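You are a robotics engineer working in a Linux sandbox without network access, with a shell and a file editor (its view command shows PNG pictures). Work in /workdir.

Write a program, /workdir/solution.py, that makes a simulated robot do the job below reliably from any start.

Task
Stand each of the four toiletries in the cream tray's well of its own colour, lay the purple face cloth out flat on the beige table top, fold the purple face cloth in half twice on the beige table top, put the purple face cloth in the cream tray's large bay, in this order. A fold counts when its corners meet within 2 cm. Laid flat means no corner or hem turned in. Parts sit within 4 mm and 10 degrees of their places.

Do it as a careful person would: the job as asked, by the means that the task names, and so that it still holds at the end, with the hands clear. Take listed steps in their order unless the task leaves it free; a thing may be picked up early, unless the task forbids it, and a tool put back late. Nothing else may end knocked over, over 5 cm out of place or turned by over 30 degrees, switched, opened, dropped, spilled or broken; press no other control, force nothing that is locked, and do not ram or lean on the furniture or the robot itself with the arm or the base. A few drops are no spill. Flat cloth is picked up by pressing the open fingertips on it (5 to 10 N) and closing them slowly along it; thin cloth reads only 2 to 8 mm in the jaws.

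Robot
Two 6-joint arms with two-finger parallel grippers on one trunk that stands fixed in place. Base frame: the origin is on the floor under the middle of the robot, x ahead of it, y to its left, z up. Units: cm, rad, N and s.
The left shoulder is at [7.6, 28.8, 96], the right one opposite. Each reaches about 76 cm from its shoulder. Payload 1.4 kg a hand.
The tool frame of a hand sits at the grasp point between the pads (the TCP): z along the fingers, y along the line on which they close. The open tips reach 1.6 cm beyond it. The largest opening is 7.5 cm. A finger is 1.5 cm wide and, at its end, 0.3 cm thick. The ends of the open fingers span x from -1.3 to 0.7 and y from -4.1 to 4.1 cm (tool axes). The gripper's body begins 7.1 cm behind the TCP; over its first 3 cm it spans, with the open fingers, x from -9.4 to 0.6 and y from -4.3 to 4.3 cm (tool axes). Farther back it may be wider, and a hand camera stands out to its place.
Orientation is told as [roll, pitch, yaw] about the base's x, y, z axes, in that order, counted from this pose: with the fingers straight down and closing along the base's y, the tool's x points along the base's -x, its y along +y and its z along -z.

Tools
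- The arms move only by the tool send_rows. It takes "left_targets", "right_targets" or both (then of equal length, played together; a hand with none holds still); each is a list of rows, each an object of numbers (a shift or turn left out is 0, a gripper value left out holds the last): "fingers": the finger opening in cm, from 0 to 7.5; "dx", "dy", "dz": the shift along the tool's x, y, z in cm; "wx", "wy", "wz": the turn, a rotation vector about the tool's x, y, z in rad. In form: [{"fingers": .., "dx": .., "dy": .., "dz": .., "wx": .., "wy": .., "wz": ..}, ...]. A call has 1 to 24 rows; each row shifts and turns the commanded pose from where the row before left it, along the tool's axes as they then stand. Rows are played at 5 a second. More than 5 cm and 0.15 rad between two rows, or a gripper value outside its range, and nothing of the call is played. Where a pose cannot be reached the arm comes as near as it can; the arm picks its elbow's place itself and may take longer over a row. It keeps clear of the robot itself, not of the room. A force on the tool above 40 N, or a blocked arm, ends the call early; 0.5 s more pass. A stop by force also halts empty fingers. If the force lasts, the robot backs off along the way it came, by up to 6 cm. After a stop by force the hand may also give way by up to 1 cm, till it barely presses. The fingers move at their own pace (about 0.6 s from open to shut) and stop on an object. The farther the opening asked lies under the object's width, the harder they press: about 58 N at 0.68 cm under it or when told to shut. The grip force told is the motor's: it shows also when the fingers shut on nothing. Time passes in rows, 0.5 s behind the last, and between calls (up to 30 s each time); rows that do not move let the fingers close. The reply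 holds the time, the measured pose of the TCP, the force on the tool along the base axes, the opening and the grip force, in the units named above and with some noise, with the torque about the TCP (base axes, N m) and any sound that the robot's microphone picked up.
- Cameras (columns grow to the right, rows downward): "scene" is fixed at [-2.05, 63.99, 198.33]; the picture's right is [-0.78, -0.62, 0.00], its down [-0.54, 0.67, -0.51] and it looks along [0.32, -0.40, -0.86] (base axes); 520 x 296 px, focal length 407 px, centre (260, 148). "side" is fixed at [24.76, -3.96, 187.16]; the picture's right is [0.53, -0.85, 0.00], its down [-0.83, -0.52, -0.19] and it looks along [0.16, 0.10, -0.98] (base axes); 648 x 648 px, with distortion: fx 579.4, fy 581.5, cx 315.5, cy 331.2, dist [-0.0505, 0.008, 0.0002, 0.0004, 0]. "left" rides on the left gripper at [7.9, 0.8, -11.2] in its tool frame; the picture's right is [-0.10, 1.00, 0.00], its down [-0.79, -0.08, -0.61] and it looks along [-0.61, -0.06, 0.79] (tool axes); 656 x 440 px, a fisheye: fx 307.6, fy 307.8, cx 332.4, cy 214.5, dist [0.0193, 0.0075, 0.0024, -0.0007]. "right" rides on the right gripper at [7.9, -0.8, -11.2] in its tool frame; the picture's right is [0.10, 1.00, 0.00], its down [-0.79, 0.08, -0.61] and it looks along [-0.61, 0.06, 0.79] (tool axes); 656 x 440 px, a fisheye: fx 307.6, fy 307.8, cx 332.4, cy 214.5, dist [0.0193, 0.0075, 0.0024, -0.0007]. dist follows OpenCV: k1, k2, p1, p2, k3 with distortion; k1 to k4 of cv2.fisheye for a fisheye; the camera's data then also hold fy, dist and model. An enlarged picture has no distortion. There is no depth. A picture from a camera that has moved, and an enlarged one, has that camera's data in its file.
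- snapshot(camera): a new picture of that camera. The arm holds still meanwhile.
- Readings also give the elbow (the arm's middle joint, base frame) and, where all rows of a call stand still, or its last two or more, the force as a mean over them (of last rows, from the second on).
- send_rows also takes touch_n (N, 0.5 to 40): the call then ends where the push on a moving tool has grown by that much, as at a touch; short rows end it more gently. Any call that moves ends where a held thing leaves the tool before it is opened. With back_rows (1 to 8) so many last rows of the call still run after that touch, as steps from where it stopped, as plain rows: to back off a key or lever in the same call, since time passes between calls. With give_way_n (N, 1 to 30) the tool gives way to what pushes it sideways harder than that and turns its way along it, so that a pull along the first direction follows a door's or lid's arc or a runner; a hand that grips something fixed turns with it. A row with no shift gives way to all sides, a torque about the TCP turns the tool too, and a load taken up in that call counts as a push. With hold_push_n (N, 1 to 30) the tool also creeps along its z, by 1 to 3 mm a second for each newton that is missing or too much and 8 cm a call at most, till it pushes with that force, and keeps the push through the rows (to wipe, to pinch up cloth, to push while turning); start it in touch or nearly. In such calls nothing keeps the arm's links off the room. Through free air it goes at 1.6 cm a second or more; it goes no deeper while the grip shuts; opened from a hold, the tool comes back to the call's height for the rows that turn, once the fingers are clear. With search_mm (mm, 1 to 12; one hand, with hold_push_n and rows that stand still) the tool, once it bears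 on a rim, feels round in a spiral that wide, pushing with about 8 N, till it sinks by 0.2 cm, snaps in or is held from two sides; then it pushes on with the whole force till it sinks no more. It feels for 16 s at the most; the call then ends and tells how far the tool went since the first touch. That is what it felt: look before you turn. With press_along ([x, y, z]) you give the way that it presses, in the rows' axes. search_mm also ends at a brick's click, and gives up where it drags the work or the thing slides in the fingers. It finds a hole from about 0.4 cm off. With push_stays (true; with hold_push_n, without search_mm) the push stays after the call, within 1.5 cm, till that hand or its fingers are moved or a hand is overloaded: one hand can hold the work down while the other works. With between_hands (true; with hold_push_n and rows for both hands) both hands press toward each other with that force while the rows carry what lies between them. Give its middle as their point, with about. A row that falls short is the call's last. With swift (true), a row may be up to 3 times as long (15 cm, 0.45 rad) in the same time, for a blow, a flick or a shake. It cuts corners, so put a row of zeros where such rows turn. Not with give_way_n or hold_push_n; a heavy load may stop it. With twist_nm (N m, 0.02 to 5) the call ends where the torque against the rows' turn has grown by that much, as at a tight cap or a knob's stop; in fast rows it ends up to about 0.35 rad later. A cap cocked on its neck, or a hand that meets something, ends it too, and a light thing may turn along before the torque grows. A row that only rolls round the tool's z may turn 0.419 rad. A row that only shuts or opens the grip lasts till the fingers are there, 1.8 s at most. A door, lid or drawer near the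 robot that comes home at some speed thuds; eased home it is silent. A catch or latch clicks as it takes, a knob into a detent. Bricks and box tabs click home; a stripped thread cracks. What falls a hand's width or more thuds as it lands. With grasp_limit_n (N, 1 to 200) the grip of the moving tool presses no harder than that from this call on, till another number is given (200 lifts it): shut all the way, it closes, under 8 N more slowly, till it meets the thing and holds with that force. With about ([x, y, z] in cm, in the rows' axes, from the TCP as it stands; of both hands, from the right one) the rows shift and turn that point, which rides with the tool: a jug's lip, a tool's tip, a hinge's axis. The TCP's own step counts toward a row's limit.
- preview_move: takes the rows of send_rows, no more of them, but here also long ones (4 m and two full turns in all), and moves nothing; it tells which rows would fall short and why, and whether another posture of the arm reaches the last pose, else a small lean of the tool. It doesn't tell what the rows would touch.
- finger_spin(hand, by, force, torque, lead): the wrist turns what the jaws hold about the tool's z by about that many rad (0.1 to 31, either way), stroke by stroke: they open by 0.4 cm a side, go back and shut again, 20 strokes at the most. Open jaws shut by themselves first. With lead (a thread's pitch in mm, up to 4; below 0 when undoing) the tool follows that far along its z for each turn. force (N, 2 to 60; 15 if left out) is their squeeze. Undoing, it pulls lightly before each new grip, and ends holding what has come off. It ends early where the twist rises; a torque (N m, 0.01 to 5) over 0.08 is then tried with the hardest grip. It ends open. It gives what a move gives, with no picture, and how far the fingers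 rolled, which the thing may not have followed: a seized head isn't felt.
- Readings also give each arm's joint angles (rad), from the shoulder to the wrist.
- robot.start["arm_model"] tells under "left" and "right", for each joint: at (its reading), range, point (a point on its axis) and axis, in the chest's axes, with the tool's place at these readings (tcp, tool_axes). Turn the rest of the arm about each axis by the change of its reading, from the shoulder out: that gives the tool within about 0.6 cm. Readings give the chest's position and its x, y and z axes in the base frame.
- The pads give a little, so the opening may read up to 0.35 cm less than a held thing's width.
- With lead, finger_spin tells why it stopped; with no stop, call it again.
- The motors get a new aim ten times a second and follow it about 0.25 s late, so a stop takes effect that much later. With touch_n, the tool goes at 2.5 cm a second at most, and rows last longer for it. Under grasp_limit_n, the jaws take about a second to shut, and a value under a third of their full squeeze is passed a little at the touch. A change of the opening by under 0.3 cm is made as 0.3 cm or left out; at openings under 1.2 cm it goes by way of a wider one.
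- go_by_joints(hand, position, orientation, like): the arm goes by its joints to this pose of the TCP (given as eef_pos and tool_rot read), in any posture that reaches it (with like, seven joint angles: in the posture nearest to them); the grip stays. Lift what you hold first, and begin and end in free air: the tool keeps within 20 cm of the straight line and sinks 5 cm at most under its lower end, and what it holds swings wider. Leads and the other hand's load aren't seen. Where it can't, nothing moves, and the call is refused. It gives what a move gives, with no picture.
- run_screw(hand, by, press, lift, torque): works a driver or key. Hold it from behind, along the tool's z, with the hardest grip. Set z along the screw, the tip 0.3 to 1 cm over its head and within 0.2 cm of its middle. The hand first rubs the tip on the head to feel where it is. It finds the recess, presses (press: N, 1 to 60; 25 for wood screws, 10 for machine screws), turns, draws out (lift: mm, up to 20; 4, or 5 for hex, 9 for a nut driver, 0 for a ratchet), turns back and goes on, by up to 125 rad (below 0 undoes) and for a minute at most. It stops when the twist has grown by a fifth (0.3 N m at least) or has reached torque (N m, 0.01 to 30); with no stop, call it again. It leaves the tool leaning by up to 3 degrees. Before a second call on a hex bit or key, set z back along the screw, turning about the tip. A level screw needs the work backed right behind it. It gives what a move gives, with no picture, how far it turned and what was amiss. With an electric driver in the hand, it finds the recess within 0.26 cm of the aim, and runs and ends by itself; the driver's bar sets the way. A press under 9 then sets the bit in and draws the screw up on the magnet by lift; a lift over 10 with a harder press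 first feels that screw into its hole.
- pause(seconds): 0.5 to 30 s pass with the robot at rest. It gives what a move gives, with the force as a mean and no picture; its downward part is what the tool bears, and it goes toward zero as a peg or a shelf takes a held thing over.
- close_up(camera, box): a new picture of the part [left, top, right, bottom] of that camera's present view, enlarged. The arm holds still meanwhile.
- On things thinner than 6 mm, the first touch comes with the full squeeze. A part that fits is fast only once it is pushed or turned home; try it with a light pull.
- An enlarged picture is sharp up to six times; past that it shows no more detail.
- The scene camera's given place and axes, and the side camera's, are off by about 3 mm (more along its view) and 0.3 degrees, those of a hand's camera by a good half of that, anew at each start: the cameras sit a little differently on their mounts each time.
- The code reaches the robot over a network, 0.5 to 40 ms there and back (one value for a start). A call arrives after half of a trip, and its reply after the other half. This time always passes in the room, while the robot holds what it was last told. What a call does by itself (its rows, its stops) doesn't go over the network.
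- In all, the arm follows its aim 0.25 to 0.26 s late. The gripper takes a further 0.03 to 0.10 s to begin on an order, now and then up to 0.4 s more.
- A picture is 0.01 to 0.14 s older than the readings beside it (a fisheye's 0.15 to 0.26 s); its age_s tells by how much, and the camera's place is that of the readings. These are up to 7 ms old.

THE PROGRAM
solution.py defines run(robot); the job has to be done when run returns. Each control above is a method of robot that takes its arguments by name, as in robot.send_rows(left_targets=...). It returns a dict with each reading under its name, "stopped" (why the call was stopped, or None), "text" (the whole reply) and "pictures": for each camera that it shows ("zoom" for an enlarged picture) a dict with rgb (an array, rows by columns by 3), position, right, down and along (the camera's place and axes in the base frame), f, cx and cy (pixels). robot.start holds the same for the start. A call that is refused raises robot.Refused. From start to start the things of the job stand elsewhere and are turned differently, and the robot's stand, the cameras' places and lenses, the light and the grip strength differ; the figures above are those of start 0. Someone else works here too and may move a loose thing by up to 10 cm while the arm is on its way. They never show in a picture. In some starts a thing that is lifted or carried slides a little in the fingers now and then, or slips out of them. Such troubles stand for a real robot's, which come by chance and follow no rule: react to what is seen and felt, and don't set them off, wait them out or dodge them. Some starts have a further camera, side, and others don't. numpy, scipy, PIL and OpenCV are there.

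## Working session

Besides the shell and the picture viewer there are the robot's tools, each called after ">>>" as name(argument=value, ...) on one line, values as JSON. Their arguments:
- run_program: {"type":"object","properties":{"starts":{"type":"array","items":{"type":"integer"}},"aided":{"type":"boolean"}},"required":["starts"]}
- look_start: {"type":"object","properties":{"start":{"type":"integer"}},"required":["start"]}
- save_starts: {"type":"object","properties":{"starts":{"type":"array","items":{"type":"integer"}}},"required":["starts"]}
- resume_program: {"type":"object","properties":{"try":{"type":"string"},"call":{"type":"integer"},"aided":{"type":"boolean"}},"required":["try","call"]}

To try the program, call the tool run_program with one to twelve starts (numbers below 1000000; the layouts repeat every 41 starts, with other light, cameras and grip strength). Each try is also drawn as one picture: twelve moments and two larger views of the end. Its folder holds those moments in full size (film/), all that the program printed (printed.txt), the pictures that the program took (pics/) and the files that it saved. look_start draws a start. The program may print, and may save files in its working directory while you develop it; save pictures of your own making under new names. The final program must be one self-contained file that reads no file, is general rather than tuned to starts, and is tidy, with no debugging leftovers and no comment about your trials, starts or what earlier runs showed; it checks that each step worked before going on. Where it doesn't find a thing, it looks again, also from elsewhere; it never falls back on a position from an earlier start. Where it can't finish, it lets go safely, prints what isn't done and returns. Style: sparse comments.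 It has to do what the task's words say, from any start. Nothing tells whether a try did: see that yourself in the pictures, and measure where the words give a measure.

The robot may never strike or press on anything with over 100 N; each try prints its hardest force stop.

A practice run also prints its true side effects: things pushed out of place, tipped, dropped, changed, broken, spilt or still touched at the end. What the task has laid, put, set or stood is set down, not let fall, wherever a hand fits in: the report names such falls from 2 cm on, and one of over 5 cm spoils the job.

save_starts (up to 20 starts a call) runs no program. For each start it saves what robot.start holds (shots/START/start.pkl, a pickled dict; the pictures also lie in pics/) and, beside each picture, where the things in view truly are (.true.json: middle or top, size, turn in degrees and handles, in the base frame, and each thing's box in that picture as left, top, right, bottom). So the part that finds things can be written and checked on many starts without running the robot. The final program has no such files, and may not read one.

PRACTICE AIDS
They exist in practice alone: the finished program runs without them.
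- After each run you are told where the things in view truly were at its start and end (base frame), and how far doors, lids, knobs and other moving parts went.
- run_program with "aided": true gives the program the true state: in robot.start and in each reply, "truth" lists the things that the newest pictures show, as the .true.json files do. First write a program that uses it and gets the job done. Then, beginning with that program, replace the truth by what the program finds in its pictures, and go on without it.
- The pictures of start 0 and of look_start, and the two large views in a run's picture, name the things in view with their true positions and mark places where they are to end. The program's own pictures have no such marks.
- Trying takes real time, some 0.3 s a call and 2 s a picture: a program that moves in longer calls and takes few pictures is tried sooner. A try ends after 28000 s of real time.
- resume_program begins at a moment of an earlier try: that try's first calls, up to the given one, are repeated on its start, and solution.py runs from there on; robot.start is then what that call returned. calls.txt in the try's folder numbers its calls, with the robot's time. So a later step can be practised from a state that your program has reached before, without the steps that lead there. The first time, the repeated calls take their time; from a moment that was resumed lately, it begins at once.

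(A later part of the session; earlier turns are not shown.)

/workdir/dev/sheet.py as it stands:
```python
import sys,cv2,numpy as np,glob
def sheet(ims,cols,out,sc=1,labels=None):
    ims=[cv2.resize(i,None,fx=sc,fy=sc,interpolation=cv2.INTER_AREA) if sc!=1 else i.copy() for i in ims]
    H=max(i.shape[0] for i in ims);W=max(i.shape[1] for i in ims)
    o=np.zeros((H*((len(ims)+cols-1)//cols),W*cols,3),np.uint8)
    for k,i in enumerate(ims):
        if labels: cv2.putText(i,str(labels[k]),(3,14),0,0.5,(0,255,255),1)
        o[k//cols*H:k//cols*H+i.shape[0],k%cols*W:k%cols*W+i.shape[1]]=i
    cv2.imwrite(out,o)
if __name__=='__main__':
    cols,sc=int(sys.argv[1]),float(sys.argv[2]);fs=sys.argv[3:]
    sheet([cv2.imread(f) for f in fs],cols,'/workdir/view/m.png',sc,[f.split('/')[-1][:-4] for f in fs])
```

>>> run_program(starts=[39,36,10,37], aided=true)

```text
start 39: the program ran to its end; ended at 196 s after 149 calls; force stops 0; side effects: kit gel on the floor; kit cloth is still touched; picture: runs/011_start39/film.png
truly, at the start (base frame, cm): cream shower kit tray middle [38.3, 53.0, 75.7], turned -24.0 degrees; shower gel bottle middle [32.8, -18.4, 79.8], turned -80.0 degrees; shampoo bottle middle [31.5, -10.5, 79.3], turned -80.0 degrees; hand cream jar middle [23.6, -11.9, 76.9], turned -80.0 degrees; deodorant stick middle [24.9, -19.8, 78.1], turned -80.0 degrees; purple face cloth middle [55.6, -7.7, 76.0], its own corners [[56.1, -6.7, 74.3], [67.1, -4.2, 74.6], [48.5, -14.7, 74.3], [43.6, 1.3, 74.4]], 36% lying open; beige table top top [54.5, 33.0, 74.0], turned -90.0 degrees; cream tray's large bay top [34.3, 54.7, 74.4], turned -24.0 degrees; red toiletry tray middle [28.2, -15.2, 74.6], turned -80.0 degrees; glass cleaner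 spray middle [37.8, -44.0, 99.0], turned -6.0 degrees
truly, at the end (base frame, cm): cream shower kit tray middle [38.3, 53.0, 75.7], turned -24.0 degrees; shower gel bottle middle [16.0, -38.7, 2.1], turned -7.0 degrees; shampoo bottle middle [49.0, -8.6, 75.7], turned -148.0 degrees; hand cream jar middle [23.6, -11.9, 76.9], turned -80.0 degrees; deodorant stick middle [24.9, -19.8, 78.1], turned -80.0 degrees; purple face cloth middle [31.3, 1.7, 75.7], its own corners [[27.1, -5.5, 74.3], [33.7, -1.3, 75.9], [45.1, 6.5, 74.3], [44.1, -4.1, 74.3]], 35% lying open; beige table top top [54.5, 33.0, 74.0], turned -90.0 degrees; cream tray's large bay top [34.3, 54.7, 74.4], turned -24.0 degrees; red toiletry tray middle [28.2, -15.2, 74.6], turned -80.0 degrees
truly, parts that move: bathroom cleaner trigger turns from 0 (shut) to 20 (open) degrees: -0 at the start, -0 to -0 on the way, -0 at the end; floor cleaner trigger turns from 0 (shut) to 20 (open) degrees: -0 at the start, -0 to -0 on the way, -0 at the end

start 36: the program ran to its end; ended at 211 s after 149 calls; force stops 0; side effects: none; picture: runs/011_start36/film.png
truly, at the start (base frame, cm): cream shower kit tray middle [47.5, 30.4, 75.7], turned -80.0 degrees; shower gel bottle middle [39.9, -38.0, 79.8], turned -88.0 degrees; shampoo bottle middle [39.6, -30.0, 79.3], turned -88.0 degrees; hand cream jar middle [31.6, -30.3, 76.9], turned -88.0 degrees; deodorant stick middle [31.9, -38.3, 78.1], turned -88.0 degrees; purple face cloth middle [64.8, -29.3, 76.0], its own corners [[65.9, -29.3, 74.2], [76.8, -26.3, 74.4], [60.2, -38.4, 74.3], [51.2, -22.5, 74.5]], 33% lying open; beige table top top [64.5, 13.0, 74.0], turned -90.0 degrees; cream tray's large bay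 top [46.8, 34.6, 74.4], turned -80.0 degrees; red toiletry tray middle [35.7, -34.2, 74.6], turned -88.0 degrees; glass cleaner spray middle [47.8, -64.0, 99.0], turned -6.0 degrees; sanitiser trigger middle [57.4, -62.8, 108.2], turned to -0.0 degrees (shut 0.0, open 20.0); sanitiser spray middle [60.8, -63.1, 99.0], turned -5.0 degrees
truly, at the end (base frame, cm): cream shower kit tray middle [47.5, 30.4, 75.7], turned -80.0 degrees; shower gel bottle middle [39.9, -38.0, 79.8], turned -88.0 degrees; shampoo bottle middle [39.6, -30.0, 79.3], turned -88.0 degrees; hand cream jar middle [31.6, -30.3, 76.9], turned -88.0 degrees; deodorant stick middle [31.9, -38.3, 78.1], turned -88.0 degrees; purple face cloth middle [43.2, -18.8, 75.6], its own corners [[26.5, -15.8, 75.4], [48.6, -24.8, 77.4], [35.6, -19.6, 74.3], [54.1, -13.4, 74.3]], 33% lying open; beige table top top [64.5, 13.0, 74.0], turned -90.0 degrees; cream tray's large bay top [46.8, 34.6, 74.4], turned -80.0 degrees; red toiletry tray middle [35.7, -34.2, 74.6], turned -88.0 degrees; glass cleaner spray middle [47.8, -64.0, 99.0], turned -6.0 degrees; descaler spray middle [48.4, -73.5, 99.0], turned 13.0 degrees; sanitiser trigger middle [57.4, -62.8, 108.2], turned to -0.0 degrees (shut 0.0, open 20.0)
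truly, parts that move: sanitiser trigger turns from 0 (shut) to 20 (open) degrees: -0 at the start, -0 to -0 on the way, -0 at the end

start 10: the program ran to its end; ended at 78 s after 50 calls; force stops 0; side effects: none; picture: runs/011_start10/film.png
truly, at the start (base frame, cm): cream shower kit tray middle [42.9, 34.6, 75.7], turned -81.0 degrees; shower gel bottle middle [38.7, -31.9, 79.8], turned -73.0 degrees; shampoo bottle middle [36.4, -24.3, 79.3], turned -73.0 degrees; hand cream jar middle [28.7, -26.6, 76.9], turned -73.0 degrees; deodorant stick middle [31.0, -34.3, 78.1], turned -73.0 degrees; purple face cloth middle [59.4, -23.6, 75.9], its own corners [[60.0, -22.0, 74.3], [72.5, -20.6, 74.3], [53.2, -33.4, 74.3], [46.2, -14.2, 74.4]], 40% lying open; beige table top top [59.5, 18.0, 74.0], turned -90.0 degrees; cream tray's large bay top [42.3, 38.9, 74.4], turned -81.0 degrees; red toiletry tray middle [33.7, -29.3, 74.6], turned -73.0 degrees
truly, at the end (base frame, cm): cream shower kit tray middle [42.9, 34.6, 75.7], turned -81.0 degrees; shower gel bottle middle [38.7, -31.9, 79.8], turned -73.0 degrees; shampoo bottle middle [36.4, -24.3, 79.3], turned -73.0 degrees; hand cream jar middle [28.7, -26.6, 76.9], turned -73.0 degrees; deodorant stick middle [31.0, -34.3, 78.1], turned -73.0 degrees; purple face cloth middle [37.4, 0.6, 74.3], its own corners [[24.3, 16.7, 75.2], [53.3, 13.8, 75.0], [50.5, -15.6, 74.3], [21.0, -12.0, 74.5]], 100% lying open; beige table top top [59.5, 18.0, 74.0], turned -90.0 degrees; cream tray's large bay top [42.3, 38.9, 74.4], turned -81.0 degrees; glass cleaner trigger middle [39.4, -58.6, 108.2], turned to -0.0 degrees (shut 0.0, open 20.0); glass cleaner spray middle [42.8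, -59.0, 99.0], turned -6.0 degrees; red toiletry tray middle [33.7, -29.3, 74.6], turned -73.0 degrees; descaler spray middle [43.4, -68.5, 99.0], turned 13.0 degrees; sanitiser trigger middle [52.4, -57.8, 108.2], turned to -0.0 degrees (shut 0.0, open 20.0); sanitiser spray middle [55.8, -58.1, 99.0], turned -5.0 degrees; degreaser trigger middle [53.0, -67.6, 108.2], turned to -0.0 degrees (shut 0.0, open 20.0); toilet gel bottle middle [44.7, -78.9, 97.4], turned 15.0 degrees
truly, parts that move: glass cleaner trigger turns from 0 (shut) to 20 (open) degrees: -0 at the start, -0 to -0 on the way, -0 at the end; sanitiser trigger turns from 0 (shut) to 20 (open) degrees: -0 at the start, -0 to -0 on the way, -0 at the end; degreaser trigger turns from 0 (shut) to 20 (open) degrees: -0 at the start, -0 to -0 on the way, -0 at the end

start 37: the program ran to its end; ended at 239 s after 164 calls; force stops 3, the hardest at 40 N; side effects: none; picture: runs/011_start37/film.png
truly, at the start (base frame, cm): cream shower kit tray middle [41.3, 41.0, 75.7], turned -95.0 degrees; shower gel bottle middle [34.7, -23.2, 79.8], turned -76.0 degrees; shampoo bottle middle [32.8, -15.5, 79.3], turned -76.0 degrees; hand cream jar middle [25.0, -17.4, 76.9], turned -76.0 degrees; deodorant stick middle [27.0, -25.2, 78.1], turned -76.0 degrees; purple face cloth middle [57.0, -23.3, 75.9], its own corners [[57.6, -22.6, 74.3], [68.0, -17.4, 74.3], [52.0, -37.0, 74.3], [42.6, -17.6, 74.4]], 38% lying open; beige table top top [54.5, 23.0, 74.0], turned -90.0 degrees; cream tray's large bay top [41.7, 45.3, 74.4], turned -95.0 degrees; red toiletry tray middle [29.9, -20.3, 74.6], turned -76.0 degrees; leaflet middle [71.6, 21.7, 87.3], turned -89.0 degrees
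truly, at the end (base frame, cm): cream shower kit tray middle [41.3, 41.0, 75.7], turned -95.0 degrees; shower gel bottle middle [63.8, -17.8, 76.1], turned -173.0 degrees; shampoo bottle middle [48.0, -21.6, 75.7], turned 167.0 degrees; hand cream jar middle [38.3, -26.4, 76.4], turned -150.0 degrees; deodorant stick middle [35.7, -32.1, 75.4], turned -133.0 degrees; purple face cloth middle [33.1, -1.9, 75.6], its own corners [[35.9, -5.0, 74.3], [47.0, -0.2, 76.0], [44.0, -0.2, 76.3], [18.5, -7.3, 78.3]], 36% lying open; beige table top top [54.5, 23.0, 74.0], turned -90.0 degrees; cream tray's large bay top [41.7, 45.3, 74.4], turned -95.0 degrees; red toiletry tray middle [47.1, -6.5, 74.6], turned -57.0 degrees
truly, parts that move: glass cleaner trigger turns from 0 (shut) to 20 (open) degrees: -0 at the start, -0 to -0 on the way, -0 at the end; descaler trigger turns from 0 (shut) to 20 (open) degrees: -0 at the start, -0 to -0 on the way, -0 at the end; sanitiser trigger turns from 0 (shut) to 20 (open) degrees: -0 at the start, -0 to -0 on the way, -0 at the end
```

```bash
cd /workdir; for d in runs/011*; do echo $d; grep -v ^touch $d/log.txt | cut -c1-230; done; python3 dev/sheet.py 7 0.43 runs/011*/e*_{side,scene}.png
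```

```text
runs/011_start10
shut t 10.9 20 [('right', [48.0, -15.4, 74.3], 0.29, [1.0, 0.0, 8.0])] [[60.0, -22.0, 74.3], [74.0, -22.5, 74.3], [54.0, -33.9, 74.3], [47.1, -15.7, 75.1]] 0.43 79.4
kite t 30.5 104 [] [[43.9, 8.6, 74.7], [50.2, -7.0, 74.3], [48.2, 3.1, 74.3], [24.1, -7.3, 75.7]] 0.41 77.4
shut t 38.2 118 [('right', [26.1, -7.5, 74.4], 0.38, [-1.0, -2.0, 16.0])] [[43.9, 8.6, 74.7], [50.2, -7.0, 74.3], [48.2, 3.1, 74.3], [25.9, -7.7, 76.5]] 0.4 77.4
shut t 48.6 148 [('left', [44.0, 6.6, 74.1], 0.0, [-2.0, 1.0, 7.0])] [[44.1, 9.0, 74.1], [50.2, -6.8, 74.3], [48.3, 3.5, 74.3], [33.4, -10.6, 79.7]] 0.38 79.7
shut t 54.2 162 [('left', [44.1, 7.1, 74.1], 0.19, [-0.0, -0.0, 6.0])] [[44.5, 9.2, 74.4], [50.4, -6.4, 74.3], [48.3, 4.1, 74.3], [33.4, -10.6, 79.7]] 0.39 79.7
stretch 24.0 t 60.9 180 [('left', [49.0, 12.1, 108.1], 0.19, [5.0, -3.0, 3.0]), ('right', [49.1, -11.8, 108.2], 0.29, [2.0, 1.0, 1.0])] [[49.3, 13.4, 106.0], [50.7, 11.6, 79.4], [45.8, -16.4, 81.6], [47.5, -12.1, 109.9]] 0.13 110.
stretch 26.0 t 62.3 183 [('left', [49.9, 12.4, 109.0], 0.19, [-6.0, 1.0, -6.0]), ('right', [48.9, -12.2, 107.9], 0.29, [3.0, 3.0, 1.0])] [[50.1, 13.6, 106.8], [52.3, 12.7, 80.2], [45.0, -14.6, 81.1], [47.2, -12.5, 109.7]] 0.13 110
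stretch 28.0 t 63.6 186 [('left', [49.1, 12.9, 108.3], 0.19, [0.0, -4.0, -1.0]), ('right', [48.8, -12.8, 108.1], 0.29, [-2.0, 2.0, -3.0])] [[49.3, 13.8, 106.5], [51.2, 12.3, 79.8], [44.3, -15.4, 81.4], [47.3, -12.9, 110.0]] 0.13 1
laid t 72.7 209 [('left', [23.9, 13.2, 76.3], 0.19, [2.0, -7.0, -2.0]), ('right', [24.4, -12.6, 76.4], 0.29, [1.0, 8.0, -2.0])] [[25.2, 15.3, 76.4], [53.3, 13.8, 75.0], [50.7, -15.5, 74.3], [24.1, -12.5, 78.4]] 0.94 78.4
free t 78.3 220 [] [[24.3, 16.7, 75.2], [53.3, 13.8, 75.0], [50.5, -15.6, 74.3], [21.0, -12.0, 74.5]] 1.0 75.3
runs/011_start36
shut t 11.7 25 [('right', [52.6, -23.6, 74.4], 0.0, [0.0, 0.0, 7.0])] [[65.9, -29.3, 74.3], [77.4, -26.9, 74.3], [59.6, -38.3, 74.3], [51.3, -22.4, 74.5]] 0.35 79.2
STOP stopped in row 3 (right hand): the held thing left the tool; the commanded pose is now the measured one []
shut t 18.1 49 [('right', [53.2, -23.3, 74.8], 0.36, [-1.0, -1.0, 7.0])] [[65.9, -29.3, 74.3], [77.5, -27.0, 74.3], [58.8, -38.0, 74.3], [51.3, -21.3, 74.6]] 0.34 79.2
kite t 37.7 125 [] [[55.9, -5.2, 74.3], [62.5, -14.1, 74.8], [41.3, -5.8, 74.3], [35.8, -11.0, 74.3]] 0.4 77.8
shut t 46.1 139 [('right', [37.3, -10.5, 74.9], 0.39, [-0.0, 1.0, 14.0])] [[55.4, -5.2, 74.3], [63.1, -13.9, 74.9], [41.1, -5.6, 74.3], [36.0, -11.3, 74.1]] 0.39 78.6
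STOP None [('left hand out of reach, approached as far as the arm can', 'row 19 (row 19: the arm would meet the other arm; short by 2.0 cm and 0.017 rad)')]
STOP None [('left hand out of reach, approached as far as the arm can', 'row 1 (row 1: the arm would meet the other arm; short by 2.3 cm and 0.017 rad)')]
STOP None [('left hand out of reach, approached as far as the arm can', 'row 5 (row 5: the arm would meet the other arm; short by 1.9 cm and 0.017 rad)')]
shut t 57.4 172 [('left', [54.1, -5.3, 83.9], 0.0, [2.0, 0.0, 1.0])] [[53.4, -6.4, 74.3], [63.5, -12.0, 74.9], [40.7, -9.1, 74.3], [36.4, -15.0, 74.3]] 0.4 78.8
STOP None [('left hand out of reach, approached as far as the arm can', 'row 1 (row 1: the arm would meet the other arm; short by 2.8 cm and 0.07 rad)')]
STOP None [('left hand out of reach, approached as far as the arm can', 'row 1 (row 1: the arm would meet the other arm; short by 1.0 cm and 0.035 rad)')]
STOP None [('left hand out of reach, approached as far as the arm can', 'row 1 (row 1: the arm would meet the other arm; short by 1.7 cm and 0.035 rad)')]
shut t 61.3 183 [('left', [54.1, -5.3, 83.9], 0.0, [0.0, 2.0, 0.0])] [[53.4, -6.4, 74.3], [63.5, -12.0, 74.9], [40.7, -9.1, 74.3], [36.4, -15.0, 74.3]] 0.4 78.8
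STOP None [('left hand out of reach, approached as far as the arm can', 'row 1 (row 1: the arm would meet the other arm; short by 1.8 cm and 0.087 rad)')]
STOP None [('left hand out of reach, approached as far as the arm can', 'row 1 (row 1: the arm would meet the other arm; short by 1.0 cm and 0.035 rad)')]
STOP None [('left hand out of reach, approached as far as the arm can', 'row 1 (row 1: the arm would meet the other arm; short by 1.7 cm and 0.035 rad)')]
shut t 66.5 196 [('left', [54.1, -5.3, 83.8], 0.0, [-1.0, 3.0, 1.0])] [[53.3, -6.4, 74.3], [63.5, -12.0, 74.9], [40.7, -9.1, 74.3], [36.4, -15.0, 74.3]] 0.4 78.8
STOP None [('left hand out of reach, approached as far as the arm can', 'row 1 (row 1: the arm would meet the other arm; short by 1.9 cm and 0.087 rad)')]
STOP None [('left hand out of reach, approached as far as the arm can', 'row 1 (row 1: the arm would meet the other arm; short by 1.1 cm and 0.035 rad)')]
STOP None [('left hand out of reach, approached as far as the arm can', 'row 1 (row 1: the arm would meet the other arm; short by 1.7 cm and 0.035 rad)')]
shut t 70.9 209 [('left', [54.1, -5.3, 83.7], 0.0, [-2.0, 4.0, 0.0])] [[53.3, -6.4, 74.3], [63.5, -12.0, 74.9], [40.7, -9.1, 74.3], [36.4, -15.0, 74.3]] 0.4 78.8
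STOP None [('left hand out of reach, approached as far as the arm can', 'row 1 (row 1: the arm would meet the other arm; short by 2.2 cm and 0.087 rad)')]
STOP None [('right hand out of reach, approached as far as the arm can', 'row 1 (row 1: the arm would meet the other arm; short by 2.0 cm and 0.017 rad)')]
stretch 24.0 t 76.9 227 [('left', [54.1, 6.9, 108.1], 0.0, [6.0, -3.0, 4.0]), ('right', [54.0, -17.3, 108.2], 0.38, [-1.0, -0.0, -2.0])] [[56.7, -15.8, 86.0], [60.7, -15.5, 86.3], [52.7, -16.2, 93.4], [53.8, -13.3, 94.1]] 0.15 110
stretch 26.0 t 78.2 230 [('left', [53.7, 7.7, 108.3], 0.0, [-1.0, 1.0, -0.0]), ('right', [54.0, -18.3, 107.9], 0.38, [4.0, 1.0, 2.0])] [[58.1, -17.7, 85.5], [61.9, -17.7, 86.1], [52.8, -17.1, 93.0], [53.9, -14.6, 93.6]] 0.17 110.1
stretch 28.0 t 79.6 234 [('left', [54.2, 8.8, 107.7], 0.0, [4.0, -2.0, 2.0]), ('right', [53.9, -19.3, 107.9], 0.38, [7.0, 2.0, 4.0])] [[57.3, -19.0, 85.5], [61.1, -18.9, 85.9], [52.1, -17.9, 93.2], [53.4, -15.4, 93.7]] 0.16 110.1
laid t 88.7 260 [('left', [28.9, 7.8, 75.9], 0.0, [-1.0, 1.0, -1.0]), ('right', [29.2, -18.2, 76.2], 0.38, [3.0, -1.0, 0.0])] [[47.5, -17.3, 74.3], [54.9, -21.2, 74.7], [37.3, -18.6, 74.3], [37.0, -17.7, 74.3]] 0.37 78.0
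free t 95.4 274 [] [[47.4, -17.3, 74.3], [54.7, -21.2, 74.7], [36.8, -18.9, 74.3], [36.6, -17.7, 74.3]] 0.37 78.0
shut t 103.8 287 [('right', [53.6, -20.5, 74.3], 0.27, [-0.0, 0.0, 7.0])] [[47.7, -17.4, 74.3], [53.7, -20.8, 75.3], [36.8, -18.9, 74.3], [36.7, -17.7, 74.3]] 0.37 78.0
STOP None [('left hand out of reach, approached as far as the arm can', 'row 21 (row 21: the arm would meet the other arm; short by 2.7 cm and 0.017 rad)')]
STOP None [('left hand out of reach, approached as far as the arm can', 'row 1 (row 1: the arm would meet the other arm; short by 2.8 cm and 0.017 rad)')]
STOP None [('left hand out of reach, approached as far as the arm can', 'row 1 (row 1: the arm would meet the other arm; short by 1.9 cm and 0.0 rad)')]
shut t 113.0 322 [('left', [40.0, -13.4, 92.1], 0.0, [1.0, 1.0, 1.0])] [[47.5, -17.6, 74.3], [52.9, -21.5, 75.6], [36.8, -18.9, 74.3], [36.7, -17.7, 74.3]] 0.36 77.9
STOP None [('left hand out of reach, approached as far as the arm can', 'row 1 (row 1: the arm would meet the other arm; short by 2.9 cm and 0.017 rad)')]
STOP None [('left hand out of reach, approached as far as the arm can', 'row 1 (row 1: the arm would meet the other arm; short by 2.7 cm and 0.017 rad)')]
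STOP None [('left hand out of reach, approached as far as the arm can', 'row 1 (row 1: the arm would meet the other arm; short by 1.9 cm and 0.017 rad)')]
shut t 116.5 336 [('left', [40.1, -13.5, 92.2], 0.0, [1.0, 1.0, 1.0])] [[47.5, -17.6, 74.3], [52.9, -21.6, 75.6], [36.8, -18.9, 74.3], [36.7, -17.7, 74.3]] 0.36 77.9
STOP None [('left hand out of reach, approached as far as the arm can', 'row 1 (row 1: the arm would meet the other arm; short by 2.9 cm and 0.017 rad)')]
STOP None [('left hand out of reach, approached as far as the arm can', 'row 1 (row 1: the arm would meet the other arm; short by 2.8 cm and 0.017 rad)')]
STOP None [('left hand out of reach, approached as far as the arm can', 'row 1 (row 1: the arm would meet the other arm; short by 1.8 cm and 0.017 rad)')]
shut t 121.4 356 [('left', [40.1, -13.6, 92.2], 0.0, [-1.0, 3.0, -0.0])] [[47.5, -17.7, 74.3], [52.9, -21.7, 75.6], [36.8, -18.9, 74.3], [36.7, -17.7, 74.3]] 0.36 77.9
STOP None [('left hand out of reach, approached as far as the arm can', 'row 1 (row 1: the arm would meet the other arm; short by 2.8 cm and 0.017 rad)')]
STOP None [('left hand out of reach, approached as far as the arm can', 'row 1 (row 1: the arm would meet the other arm; short by 2.8 cm and 0.017 rad)')]
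STOP None [('left hand out of reach, approached as far as the arm can', 'row 1 (row 1: the arm would meet the other arm; short by 1.8 cm and 0.017 rad)')]
shut t 125.6 371 [('left', [40.1, -13.6, 92.2], 0.0, [1.0, 1.0, 1.0])] [[47.5, -17.7, 74.3], [52.9, -21.7, 75.7], [36.8, -18.9, 74.3], [36.7, -17.7, 74.3]] 0.36 77.9
STOP None [('left hand out of reach, approached as far as the arm can', 'row 1 (row 1: the arm would meet the other arm; short by 2.8 cm and 0.017 rad)')]
stretch 24.0 t 132.2 393 [('left', [54.2, 6.8, 108.1], 0.0, [5.0, -2.0, 3.0]), ('right', [54.0, -17.2, 108.5], 0.27, [-1.0, 0.0, -1.0])] [[59.2, -23.7, 81.7], [53.7, -17.4, 108.9], [54.6, -15.2, 82.8], [44.3, -15.2, 74.3]] 0.2 108
stretch 26.0 t 133.5 397 [('left', [53.9, 7.7, 108.2], 0.0, [-0.0, -0.0, 1.0]), ('right', [54.0, -18.3, 107.3], 0.27, [6.0, 2.0, 3.0])] [[60.5, -22.8, 80.2], [53.7, -18.5, 107.8], [54.9, -14.9, 81.8], [44.3, -15.2, 74.3]] 0.2 107.
stretch 28.0 t 134.8 401 [('left', [54.0, 8.6, 107.8], 0.0, [1.0, -1.0, 0.0]), ('right', [54.0, -19.3, 108.3], 0.27, [4.0, 1.0, 2.0])] [[61.9, -23.9, 81.5], [53.6, -19.4, 108.7], [55.1, -16.9, 82.5], [44.3, -15.2, 74.3]] 0.2 108.7
laid t 144.1 430 [('left', [28.9, 7.6, 75.9], 0.0, [2.0, -1.0, -0.0]), ('right', [29.1, -18.3, 76.1], 0.27, [4.0, 2.0, -2.0])] [[54.3, -20.4, 74.7], [29.5, -18.8, 77.0], [50.4, -16.7, 74.3], [34.3, -17.2, 74.2]] 0.32 78.1
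free t 150.7 445 [] [[54.2, -20.1, 74.7], [26.7, -17.8, 76.6], [50.3, -16.5, 74.3], [34.3, -17.8, 74.3]] 0.34 78.0
shut t 159.2 465 [('right', [53.0, -19.6, 74.6], 0.25, [1.0, 0.0, 4.0])] [[53.9, -19.6, 74.6], [26.8, -17.8, 76.6], [50.6, -17.5, 74.3], [34.3, -17.7, 74.2]] 0.32 78.1
STOP None [('left hand out of reach, approached as far as the arm can', 'row 20 (row 20: the arm would meet the other arm; short by 3.4 cm and 0.017 rad)')]
STOP None [('left hand out of reach, approached as far as the arm can', 'row 1 (row 1: the arm would meet the other arm; short by 2.6 cm and 0.017 rad)')]
STOP None [('left hand out of reach, approached as far as the arm can', 'row 1 (row 1: the arm would meet the other arm; short by 1.9 cm and 0.0 rad)')]
shut t 167.8 509 [('left', [37.6, -10.2, 91.2], 0.0, [1.0, 3.0, -1.0])] [[53.8, -20.8, 75.2], [26.8, -17.7, 76.6], [50.6, -17.5, 74.3], [34.3, -17.6, 74.2]] 0.32 78.1
STOP None [('left hand out of reach, approached as far as the arm can', 'row 1 (row 1: the arm would meet the other arm; short by 2.4 cm and 0.017 rad)')]
STOP None [('left hand out of reach, approached as far as the arm can', 'row 1 (row 1: the arm would meet the other arm; short by 3.0 cm and 0.017 rad)')]
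STOP None [('left hand out of reach, approached as far as the arm can', 'row 1 (row 1: the arm would meet the other arm; short by 1.9 cm and 0.0 rad)')]
shut t 171.8 528 [('left', [37.7, -10.2, 91.2], 0.0, [1.0, 4.0, -0.0])] [[53.8, -20.8, 75.2], [26.8, -17.6, 76.6], [50.6, -17.5, 74.3], [34.3, -17.6, 74.2]] 0.32 78.1
STOP None [('left hand out of reach, approached as far as the arm can', 'row 1 (row 1: the arm would meet the other arm; short by 2.4 cm and 0.017 rad)')]
STOP None [('left hand out of reach, approached as far as the arm can', 'row 1 (row 1: the arm would meet the other arm; short by 3.1 cm and 0.017 rad)')]
STOP None [('left hand out of reach, approached as far as the arm can', 'row 1 (row 1: the arm would meet the other arm; short by 1.8 cm and 0.0 rad)')]
shut t 176.3 549 [('left', [37.6, -10.3, 91.2], 0.0, [2.0, 2.0, 1.0])] [[53.8, -20.9, 75.2], [26.8, -17.6, 76.6], [50.6, -17.5, 74.3], [34.3, -17.6, 74.2]] 0.32 78.1
STOP None [('left hand out of reach, approached as far as the arm can', 'row 1 (row 1: the arm would meet the other arm; short by 2.4 cm and 0.017 rad)')]
STOP None [('left hand out of reach, approached as far as the arm can', 'row 1 (row 1: the arm would meet the other arm; short by 3.2 cm and 0.017 rad)')]
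STOP None [('left hand out of reach, approached as far as the arm can', 'row 1 (row 1: the arm would meet the other arm; short by 1.9 cm and 0.0 rad)')]
shut t 180.6 568 [('left', [37.6, -10.3, 91.2], 0.0, [2.0, 2.0, 1.0])] [[53.8, -20.9, 75.2], [26.8, -17.6, 76.6], [50.6, -17.5, 74.3], [34.3, -17.6, 74.2]] 0.32 78.1
STOP None [('left hand out of reach, approached as far as the arm can', 'row 1 (row 1: the arm would meet the other arm; short by 2.4 cm and 0.0 rad)')]
stretch 24.0 t 187.3 599 [('left', [54.1, 6.8, 107.9], 0.0, [5.0, -3.0, 3.0]), ('right', [54.1, -17.2, 108.6], 0.25, [-3.0, -0.0, -2.0])] [[54.9, -17.1, 108.5], [51.3, -25.1, 82.5], [43.1, -19.1, 74.9], [57.5, -11.4, 80.2]] 0.16 1
stretch 26.0 t 188.6 603 [('left', [53.9, 7.7, 108.4], 0.0, [1.0, -1.0, 1.0]), ('right', [54.0, -18.2, 107.8], 0.25, [4.0, 1.0, 3.0])] [[54.8, -18.1, 107.8], [52.2, -25.4, 81.5], [43.1, -19.1, 74.9], [55.2, -11.2, 79.5]] 0.15 107.
stretch 28.0 t 189.8 608 [('left', [54.0, 8.6, 107.4], 0.0, [4.0, -2.0, 2.0]), ('right', [54.0, -19.3, 107.8], 0.25, [6.0, 2.0, 3.0])] [[54.8, -19.2, 107.7], [53.5, -26.1, 81.5], [43.1, -19.1, 74.9], [56.3, -12.4, 79.5]] 0.15 107.
laid t 199.1 644 [('left', [29.0, 7.6, 76.1], 0.0, [2.0, -1.0, -1.0]), ('right', [29.3, -18.2, 76.3], 0.25, [2.0, 1.0, -0.0])] [[30.4, -18.4, 76.1], [48.5, -24.8, 77.5], [35.5, -19.6, 74.3], [54.2, -13.5, 74.3]] 0.31 78.4
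free t 210.6 682 [] [[26.5, -15.8, 75.4], [48.6, -24.8, 77.4], [35.6, -19.6, 74.3], [54.1, -13.4, 74.3]] 0.33 78.3
runs/011_start37
shut t 19.6 57 [('right', [44.4, -18.5, 74.2], 0.0, [-2.0, -0.0, 10.0])] [[57.6, -22.6, 74.3], [68.0, -17.4, 74.3], [51.2, -37.0, 74.3], [42.1, -18.6, 74.7]] 0.39 79.6
STOP stopped in row 3 (right hand): the held thing left the tool; the commanded pose is now the measured one []
shut t 25.5 76 [('right', [44.2, -20.0, 74.7], 0.0, [-0.0, -1.0, 9.0])] [[57.6, -22.6, 74.3], [68.1, -17.6, 74.3], [50.4, -36.8, 74.3], [41.8, -18.3, 75.1]] 0.4 79.5
shut t 36.7 117 [('right', [43.8, -19.0, 74.7], 0.0, [1.0, -0.0, 7.0])] [[57.4, -22.1, 74.3], [69.0, -18.6, 74.3], [48.9, -35.8, 74.3], [40.9, -17.0, 75.1]] 0.42 79.4
shut t 43.0 131 [('right', [43.8, -18.2, 74.6], 0.0, [-1.0, -1.0, 12.0])] [[57.2, -21.8, 74.3], [69.2, -19.0, 74.4], [47.8, -35.1, 74.3], [40.6, -16.3, 75.1]] 0.42 79.4
kite t 63.7 155 [] [[57.0, -21.5, 74.3], [69.0, -19.0, 74.6], [47.6, -35.1, 74.3], [40.0, -15.5, 75.1]] 0.43 79.4
< truncated lines 95-180 >
... 79.5
runs/011_start39
shut t 16.3 44 [('right', [45.3, 0.3, 74.5], 0.52, [-1.0, -0.0, 7.0])] [[56.1, -6.7, 74.3], [67.1, -4.2, 74.6], [48.5, -14.7, 74.3], [45.0, -0.1, 74.5]] 0.36 79.8
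kite t 37.0 121 [] [[37.3, 0.6, 74.5], [49.3, 15.5, 74.5], [46.3, 8.7, 75.0], [19.2, 5.8, 75.6]] 0.42 77.7
STOP None [('right hand out of reach, approached as far as the arm can', "row 3 (row 3: the arm would meet the robot's body; short by 1.0 cm and 0.0 rad)")]
shut t 44.9 130 [('right', [20.7, 6.1, 78.2], 0.0, [-0.0, 0.0, 0.0])] [[37.3, 0.6, 74.5], [49.3, 15.5, 74.5], [46.3, 8.7, 75.0], [19.2, 5.8, 75.6]] 0.42 77.7
shut t 51.1 143 [('right', [21.5, 6.5, 75.0], 0.4, [-0.0, -1.0, 11.0])] [[37.3, 0.6, 74.5], [49.3, 15.5, 74.5], [46.2, 8.6, 75.1], [19.7, 3.8, 75.0]] 0.41 77.7
STOP None [('left hand out of reach, approached as far as the arm can', 'row 2 (row 2: the arm would meet the other arm; short by 2.0 cm and 0.017 rad)')]
STOP None [('left hand out of reach, approached as far as the arm can', 'row 1 (row 1: the arm would meet the other arm; short by 1.6 cm and 0.017 rad)')]
shut t 59.8 175 [('left', [46.0, 8.7, 87.8], 0.0, [-1.0, 1.0, -0.0])] [[37.5, 0.6, 74.5], [49.3, 15.5, 74.5], [46.3, 8.7, 74.9], [25.6, 1.2, 76.8]] 0.39 77.8
STOP None [('left hand out of reach, approached as far as the arm can', 'row 1 (row 1: the arm would meet the other arm; short by 3.0 cm and 0.035 rad)')]
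STOP None [('left hand out of reach, approached as far as the arm can', 'row 1 (row 1: the arm would meet the other arm; short by 1.5 cm and 0.017 rad)')]
STOP None [('left hand out of reach, approached as far as the arm can', 'row 1 (row 1: the arm would meet the other arm; short by 2.0 cm and 0.017 rad)')]
shut t 63.1 192 [('left', [46.0, 8.6, 87.8], 0.0, [3.0, -1.0, 0.0])] [[37.5, 0.6, 74.5], [49.3, 15.5, 74.5], [46.3, 8.7, 74.9], [25.6, 1.3, 76.9]] 0.39 77.8
STOP None [('left hand out of reach, approached as far as the arm can', 'row 1 (row 1: the arm would meet the other arm; short by 3.0 cm and 0.035 rad)')]
STOP None [('left hand out of reach, approached as far as the arm can', 'row 1 (row 1: the arm would meet the other arm; short by 1.5 cm and 0.017 rad)')]
STOP None [('left hand out of reach, approached as far as the arm can', 'row 1 (row 1: the arm would meet the other arm; short by 2.0 cm and 0.017 rad)')]
shut t 68.0 214 [('left', [46.0, 8.7, 87.8], 0.0, [-0.0, 0.0, -0.0])] [[37.5, 0.6, 74.5], [49.3, 15.5, 74.5], [46.3, 8.7, 74.9], [25.6, 1.3, 76.8]] 0.39 77.8
STOP None [('left hand out of reach, approached as far as the arm can', 'row 1 (row 1: the arm would meet the other arm; short by 1.9 cm and 0.017 rad)')]
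STOP None [('left hand out of reach, approached as far as the arm can', 'row 1 (row 1: the arm would meet the other arm; short by 1.5 cm and 0.017 rad)')]
STOP None [('left hand out of reach, approached as far as the arm can', 'row 1 (row 1: the arm would meet the other arm; short by 1.7 cm and 0.017 rad)')]
shut t 72.1 233 [('left', [46.0, 8.7, 87.8], 0.0, [1.0, -0.0, 0.0])] [[37.5, 0.6, 74.5], [49.3, 15.5, 74.5], [46.3, 8.7, 74.9], [25.6, 1.3, 76.7]] 0.39 77.8
STOP None [('left hand out of reach, approached as far as the arm can', 'row 1 (row 1: the arm would meet the other arm; short by 2.1 cm and 0.017 rad)')]
STOP None [('right hand out of reach, approached as far as the arm can', 'row 1 (row 1: the arm would meet the other arm; short by 1.8 cm and 0.017 rad)')]
stretch 24.0 t 77.9 257 [('left', [44.0, 26.3, 107.9], 0.0, [1.0, -0.0, -0.0]), ('right', [43.9, 2.3, 108.5], 0.38, [-1.0, -1.0, -1.0])] [[39.1, 2.7, 84.1], [45.1, 5.1, 74.4], [45.1, -0.6, 83.4], [40.9, 2.5, 107.0]] 0.17 109.3
stretch 26.0 t 79.2 261 [('left', [44.0, 27.3, 107.9], 0.0, [3.0, -1.0, 2.0]), ('right', [44.1, 1.3, 107.5], 0.38, [5.0, 4.0, 3.0])] [[39.1, 2.7, 83.1], [45.9, 5.0, 74.5], [45.6, 0.0, 82.3], [41.1, 1.5, 106.0]] 0.17 108.4
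stretch 28.0 t 80.4 265 [('left', [44.0, 28.1, 108.0], 0.0, [2.0, -1.0, 1.0]), ('right', [43.9, 0.3, 108.3], 0.38, [4.0, 4.0, 4.0])] [[39.4, 0.2, 83.7], [45.4, 4.3, 74.4], [46.2, -2.5, 83.3], [40.9, 0.5, 106.7]] 0.17 109.1
STOP None [('left hand out of reach, approached as far as the arm can', "row 8 (row 8: the arm would meet the robot's body; short by 1.2 cm and 0.017 rad)"), ('right hand out of reach, approached as far as the arm can', "row 8 (ro
laid t 90.0 300 [('left', [20.2, 27.2, 76.3], 0.0, [1.0, 1.0, -0.0]), ('right', [20.1, 1.3, 76.3], 0.36, [1.0, -2.0, 1.0])] [[36.4, -1.0, 74.3], [46.2, 3.4, 74.6], [44.2, -1.2, 74.3], [17.9, -0.2, 75.3]] 0.49 77.6
STOP None [('left hand out of reach, approached as far as the arm can', "row 1 (row 1: the arm would meet the robot's body; short by 1.5 cm and 0.0 rad)")]
STOP None [('left hand out of reach, approached as far as the arm can', "row 1 (row 1: the arm would meet the robot's body; short by 1.1 cm and 0.0 rad)")]
STOP None [('left hand out of reach, approached as far as the arm can', "row 1 (row 1: the arm would meet the robot's body; short by 1.0 cm and 0.017 rad)")]
free t 93.3 318 [] [[36.3, -1.0, 74.3], [46.2, 3.4, 74.6], [44.2, -1.2, 74.3], [18.1, 0.3, 75.3]] 0.49 77.6
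shut t 100.4 333 [('right', [37.1, 0.5, 74.8], 0.68, [0.0, 1.0, 9.0])] [[35.9, -0.8, 74.1], [46.2, 3.4, 74.5], [43.3, -1.1, 74.3], [19.0, 1.1, 75.3]] 0.45 77.6
STOP None [('left hand out of reach, approached as far as the arm can', 'row 7 (row 7: the arm would meet the other arm; short by 2.6 cm and 0.035 rad)')]
STOP None [('left hand out of reach, approached as far as the arm can', 'row 1 (row 1: the arm would meet the other arm; short by 2.7 cm and 0.035 rad)')]
STOP None [('left hand out of reach, approached as far as the arm can', 'row 1 (row 1: the arm would meet the other arm; short by 1.8 cm and 0.017 rad)')]
shut t 106.4 365 [('left', [37.0, 18.0, 83.8], 0.0, [1.0, -0.0, -0.0])] [[35.8, -0.9, 74.1], [46.2, 3.4, 74.5], [43.3, -1.1, 74.3], [19.0, 1.1, 75.3]] 0.45 77.6
STOP None [('left hand out of reach, approached as far as the arm can', 'row 1 (row 1: the arm would meet the other arm; short by 2.2 cm and 0.035 rad)')]
STOP None [('left hand out of reach, approached as far as the arm can', 'row 1 (row 1: the arm would meet the other arm; short by 2.5 cm and 0.035 rad)')]
STOP None [('left hand out of reach, approached as far as the arm can', 'row 1 (row 1: the arm would meet the other arm; short by 2.0 cm and 0.035 rad)')]
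shut t 109.7 383 [('left', [37.3, 17.5, 83.7], 0.0, [-2.0, 1.0, 0.0])] [[35.8, -0.9, 74.1], [46.2, 3.4, 74.5], [43.3, -1.1, 74.3], [19.0, 1.1, 75.3]] 0.45 77.6
STOP None [('left hand out of reach, approached as far as the arm can', 'row 1 (row 1: the arm would meet the other arm; short by 2.6 cm and 0.035 rad)')]
STOP None [('left hand out of reach, approached as far as the arm can', 'row 1 (row 1: the arm would meet the other arm; short by 2.4 cm and 0.035 rad)')]
STOP None [('left hand out of reach, approached as far as the arm can', 'row 1 (row 1: the arm would meet the other arm; short by 2.0 cm and 0.035 rad)')]
shut t 114.3 405 [('left', [37.2, 17.5, 83.6], 0.0, [2.0, -0.0, -0.0])] [[35.8, -0.9, 74.1], [46.2, 3.4, 74.5], [43.3, -1.1, 74.3], [19.0, 1.1, 75.3]] 0.45 77.6
STOP None [('left hand out of reach, approached as far as the arm can', 'row 1 (row 1: the arm would meet the other arm; short by 2.7 cm and 0.035 rad)')]
STOP None [('left hand out of reach, approached as far as the arm can', 'row 1 (row 1: the arm would meet the other arm; short by 2.3 cm and 0.035 rad)')]
STOP None [('left hand out of reach, approached as far as the arm can', 'row 1 (row 1: the arm would meet the other arm; short by 1.9 cm and 0.035 rad)')]
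shut t 118.1 422 [('left', [37.2, 17.5, 83.7], 0.0, [-2.0, 1.0, -0.0])] [[35.8, -0.9, 74.1], [46.2, 3.4, 74.5], [43.3, -1.1, 74.3], [19.0, 1.1, 75.3]] 0.45 77.6
STOP None [('left hand out of reach, approached as far as the arm can', 'row 1 (row 1: the arm would meet the other arm; short by 2.7 cm and 0.035 rad)')]
STOP None [('right hand out of reach, approached as far as the arm can', 'row 1 (row 1: the arm would meet the other arm; short by 1.8 cm and 0.017 rad)')]
stretch 24.0 t 123.8 445 [('left', [44.0, 26.3, 108.1], 0.0, [4.0, -1.0, 3.0]), ('right', [43.9, 2.2, 108.7], 0.64, [-4.0, -3.0, -4.0])] [[45.9, 0.5, 94.3], [48.1, 4.0, 92.9], [47.0, -0.7, 105.5], [44.0, 4.0, 89.7]] 0.14 111.4
stretch 26.0 t 125.1 449 [('left', [44.0, 27.3, 108.1], 0.0, [2.0, -0.0, 1.0]), ('right', [44.1, 1.4, 107.4], 0.64, [6.0, 5.0, 4.0])] [[45.6, -0.1, 92.8], [48.3, 3.8, 91.4], [47.2, -1.3, 104.0], [43.6, 3.5, 88.3]] 0.14 110.0
stretch 28.0 t 126.3 455 [('left', [44.0, 28.2, 108.1], 0.0, [-2.0, -0.0, -2.0]), ('right', [44.0, 0.3, 108.1], 0.64, [1.0, 1.0, 0.0])] [[45.8, -1.4, 93.6], [48.2, 2.3, 92.1], [47.0, -2.5, 104.8], [44.0, 2.2, 89.0]] 0.14 110.8
STOP None [('left hand out of reach, approached as far as the arm can', "row 8 (row 8: the arm would meet the robot's body; short by 1.2 cm and 0.017 rad)"), ('right hand out of reach, approached as far as the arm can', "row 8 (ro
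laid t 135.9 514 [('left', [20.3, 27.2, 76.4], 0.0, [-1.0, -0.0, 0.0]), ('right', [20.0, 1.3, 76.4], 0.62, [-1.0, -5.0, 0.0])] [[33.3, -2.0, 75.0], [40.8, 4.4, 74.3], [25.3, -1.8, 76.0], [37.0, -1.0, 74.3]] 0.32 77.9
STOP None [('left hand out of reach, approached as far as the arm can', "row 1 (row 1: the arm would meet the robot's body; short by 1.6 cm and 0.0 rad)")]
STOP stopped in row 1 (right hand): the arm was blocked (hand on the robot's body); the commanded pose is now the measured one [('left hand out of reach, approached as far as the arm can', "row 1 (row 1: the arm would meet the rob
free t 142.6 547 [] [[34.0, -2.0, 74.9], [41.4, 5.1, 74.3], [27.4, -2.8, 76.6], [37.7, -0.7, 74.3]] 0.33 78.3
shut t 155.6 604 [('right', [27.5, -0.9, 75.5], 0.86, [-1.0, -2.0, 18.0])] [[33.7, -2.2, 75.2], [41.6, 4.6, 74.3], [27.1, -2.6, 74.9], [37.5, -1.2, 74.3]] 0.32 77.5
STOP None [('left hand out of reach, approached as far as the arm can', 'row 14 (row 14: the arm would meet the other arm; short by 3.2 cm and 0.017 rad)')]
STOP None [('left hand out of reach, approached as far as the arm can', 'row 1 (row 1: the arm would meet the other arm; short by 3.7 cm and 0.035 rad)')]
STOP None [('left hand out of reach, approached as far as the arm can', 'row 1 (row 1: the arm would meet the other arm; short by 1.9 cm and 0.017 rad)')]
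shut t 162.7 644 [('left', [39.8, 8.7, 92.9], 0.0, [-2.0, 1.0, -0.0])] [[33.7, -2.3, 75.2], [41.6, 4.6, 74.3], [27.1, -2.6, 75.0], [37.5, -1.2, 74.3]] 0.32 77.6
STOP None [('left hand out of reach, approached as far as the arm can', 'row 4 (row 4: the arm would meet the other arm; short by 0.4 cm and 0.0 rad)')]
STOP None [('left hand out of reach, approached as far as the arm can', 'row 1 (row 1: the arm would meet the other arm; short by 0.9 cm and 0.0 rad)')]
STOP None [('left hand out of reach, approached as far as the arm can', 'row 1 (row 1: the arm would meet the other arm; short by 1.3 cm and 0.0 rad)')]
shut t 167.2 671 [('left', [36.7, 1.9, 84.6], 0.0, [2.0, 0.0, 4.0])] [[33.7, -2.3, 75.2], [41.7, 4.5, 74.3], [27.1, -2.7, 75.0], [37.5, -1.3, 74.3]] 0.32 77.6
STOP None [('left hand out of reach, approached as far as the arm can', 'row 1 (row 1: the arm would meet the other arm; short by 1.9 cm and 0.0 rad)')]
STOP None [('left hand out of reach, approached as far as the arm can', 'row 1 (row 1: the arm would meet the other arm; short by 0.9 cm and 0.0 rad)')]
STOP None [('left hand out of reach, approached as far as the arm can', 'row 1 (row 1: the arm would meet the other arm; short by 1.8 cm and 0.0 rad)')]
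shut t 171.8 698 [('left', [36.7, 1.9, 84.6], 0.0, [1.0, 1.0, 3.0])] [[33.7, -2.3, 75.2], [41.7, 4.5, 74.3], [27.1, -2.7, 75.0], [37.5, -1.3, 74.3]] 0.32 77.7
STOP None [('left hand out of reach, approached as far as the arm can', 'row 1 (row 1: the arm would meet the other arm; short by 1.9 cm and 0.0 rad)')]
STOP None [('left hand out of reach, approached as far as the arm can', 'row 1 (row 1: the arm would meet the other arm; short by 1.0 cm and 0.0 rad)')]
STOP None [('left hand out of reach, approached as far as the arm can', 'row 1 (row 1: the arm would meet the other arm; short by 1.8 cm and 0.0 rad)')]
shut t 175.6 720 [('left', [36.5, 2.1, 84.5], 0.0, [1.0, 0.0, 3.0])] [[33.7, -2.3, 75.2], [41.7, 4.5, 74.3], [27.1, -2.7, 75.0], [37.5, -1.3, 74.3]] 0.32 77.7
STOP None [('left hand out of reach, approached as far as the arm can', 'row 1 (row 1: the arm would meet the other arm; short by 1.9 cm and 0.017 rad)')]
STOP None [('right hand out of reach, approached as far as the arm can', 'row 1 (row 1: the arm would meet the other arm; short by 0.3 cm and 0.0 rad)')]
STOP None [('left hand out of reach, approached as far as the arm can', 'row 1 (row 1: the arm would meet the other arm; short by 1.1 cm and 0.017 rad)'), ('right hand out of reach, approached as far as the arm can', 'row 1 (row 1
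STOP stopped in row 1 (left hand): the arm was blocked (arm near the other arm); the commanded pose is now the measured one [('left hand out of reach, approached as far as the arm can', 'row 1 (row 1: the arm would meet the other 
stretch 24.0 t 179.2 741 [('left', [38.2, 4.3, 85.2], 0.0, [0.0, -0.0, 0.0]), ('right', [28.6, -0.5, 76.4], 0.4, [0.0, -1.0, 1.0])] [[34.8, -2.2, 75.2], [42.9, 4.4, 74.3], [28.2, -2.2, 75.5], [38.6, -1.2, 74.3]] 0.33 77.7
STOP stopped in row 5 (right hand): the arm was blocked; the commanded pose is now the measured one []
stretch 26.0 t 180.7 748 [('left', [43.6, 7.7, 94.5], 0.0, [-2.0, 1.0, -2.0]), ('right', [30.4, 0.4, 84.1], 0.38, [0.0, 0.0, 0.0])] [[35.0, -2.4, 74.9], [38.9, 1.2, 74.3], [32.6, -0.7, 79.4], [38.8, -1.4, 74.3]] 0.26 85.1
stretch 28.0 t 183.1 758 [('left', [44.0, 28.4, 108.4], 0.0, [-4.0, 0.0, -4.0]), ('right', [44.0, 0.4, 107.5], 0.36, [-1.0, 0.0, 0.0])] [[41.8, -2.6, 93.7], [45.7, 0.3, 95.7], [46.9, 2.7, 82.7], [45.2, -0.5, 81.0]] 0.13 109.4
STOP None [('left hand out of reach, approached as far as the arm can', "row 8 (row 8: the arm would meet the robot's body; short by 1.2 cm and 0.017 rad)"), ('right hand out of reach, approached as far as the arm can', "row 8 (ro
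laid t 192.9 797 [('left', [20.3, 27.2, 76.3], 0.0, [1.0, 1.0, -0.0]), ('right', [20.1, 1.3, 76.2], 0.36, [2.0, 2.0, -1.0])] [[26.2, -5.0, 74.3], [33.2, -1.1, 76.3], [44.8, 6.4, 74.3], [43.8, -3.9, 74.3]] 0.35 79.0
STOP None [('left hand out of reach, approached as far as the arm can', "row 1 (row 1: the arm would meet the robot's body; short by 1.6 cm and 0.0 rad)")]
STOP None [('left hand out of reach, approached as far as the arm can', "row 1 (row 1: the arm would meet the robot's body; short by 1.0 cm and 0.0 rad)")]
STOP None [('left hand out of reach, approached as far as the arm can', "row 1 (row 1: the arm would meet the robot's body; short by 1.2 cm and 0.017 rad)")]
free t 196.2 815 [] [[27.1, -5.5, 74.3], [33.7, -1.3, 75.9], [45.1, 6.5, 74.3], [44.1, -4.1, 74.3]] 0.35 79.0
```

```bash
cd /workdir
python3 dev/sheet.py 4 0.7 runs/011_start10/e*.png
```

```text
(no output)
```

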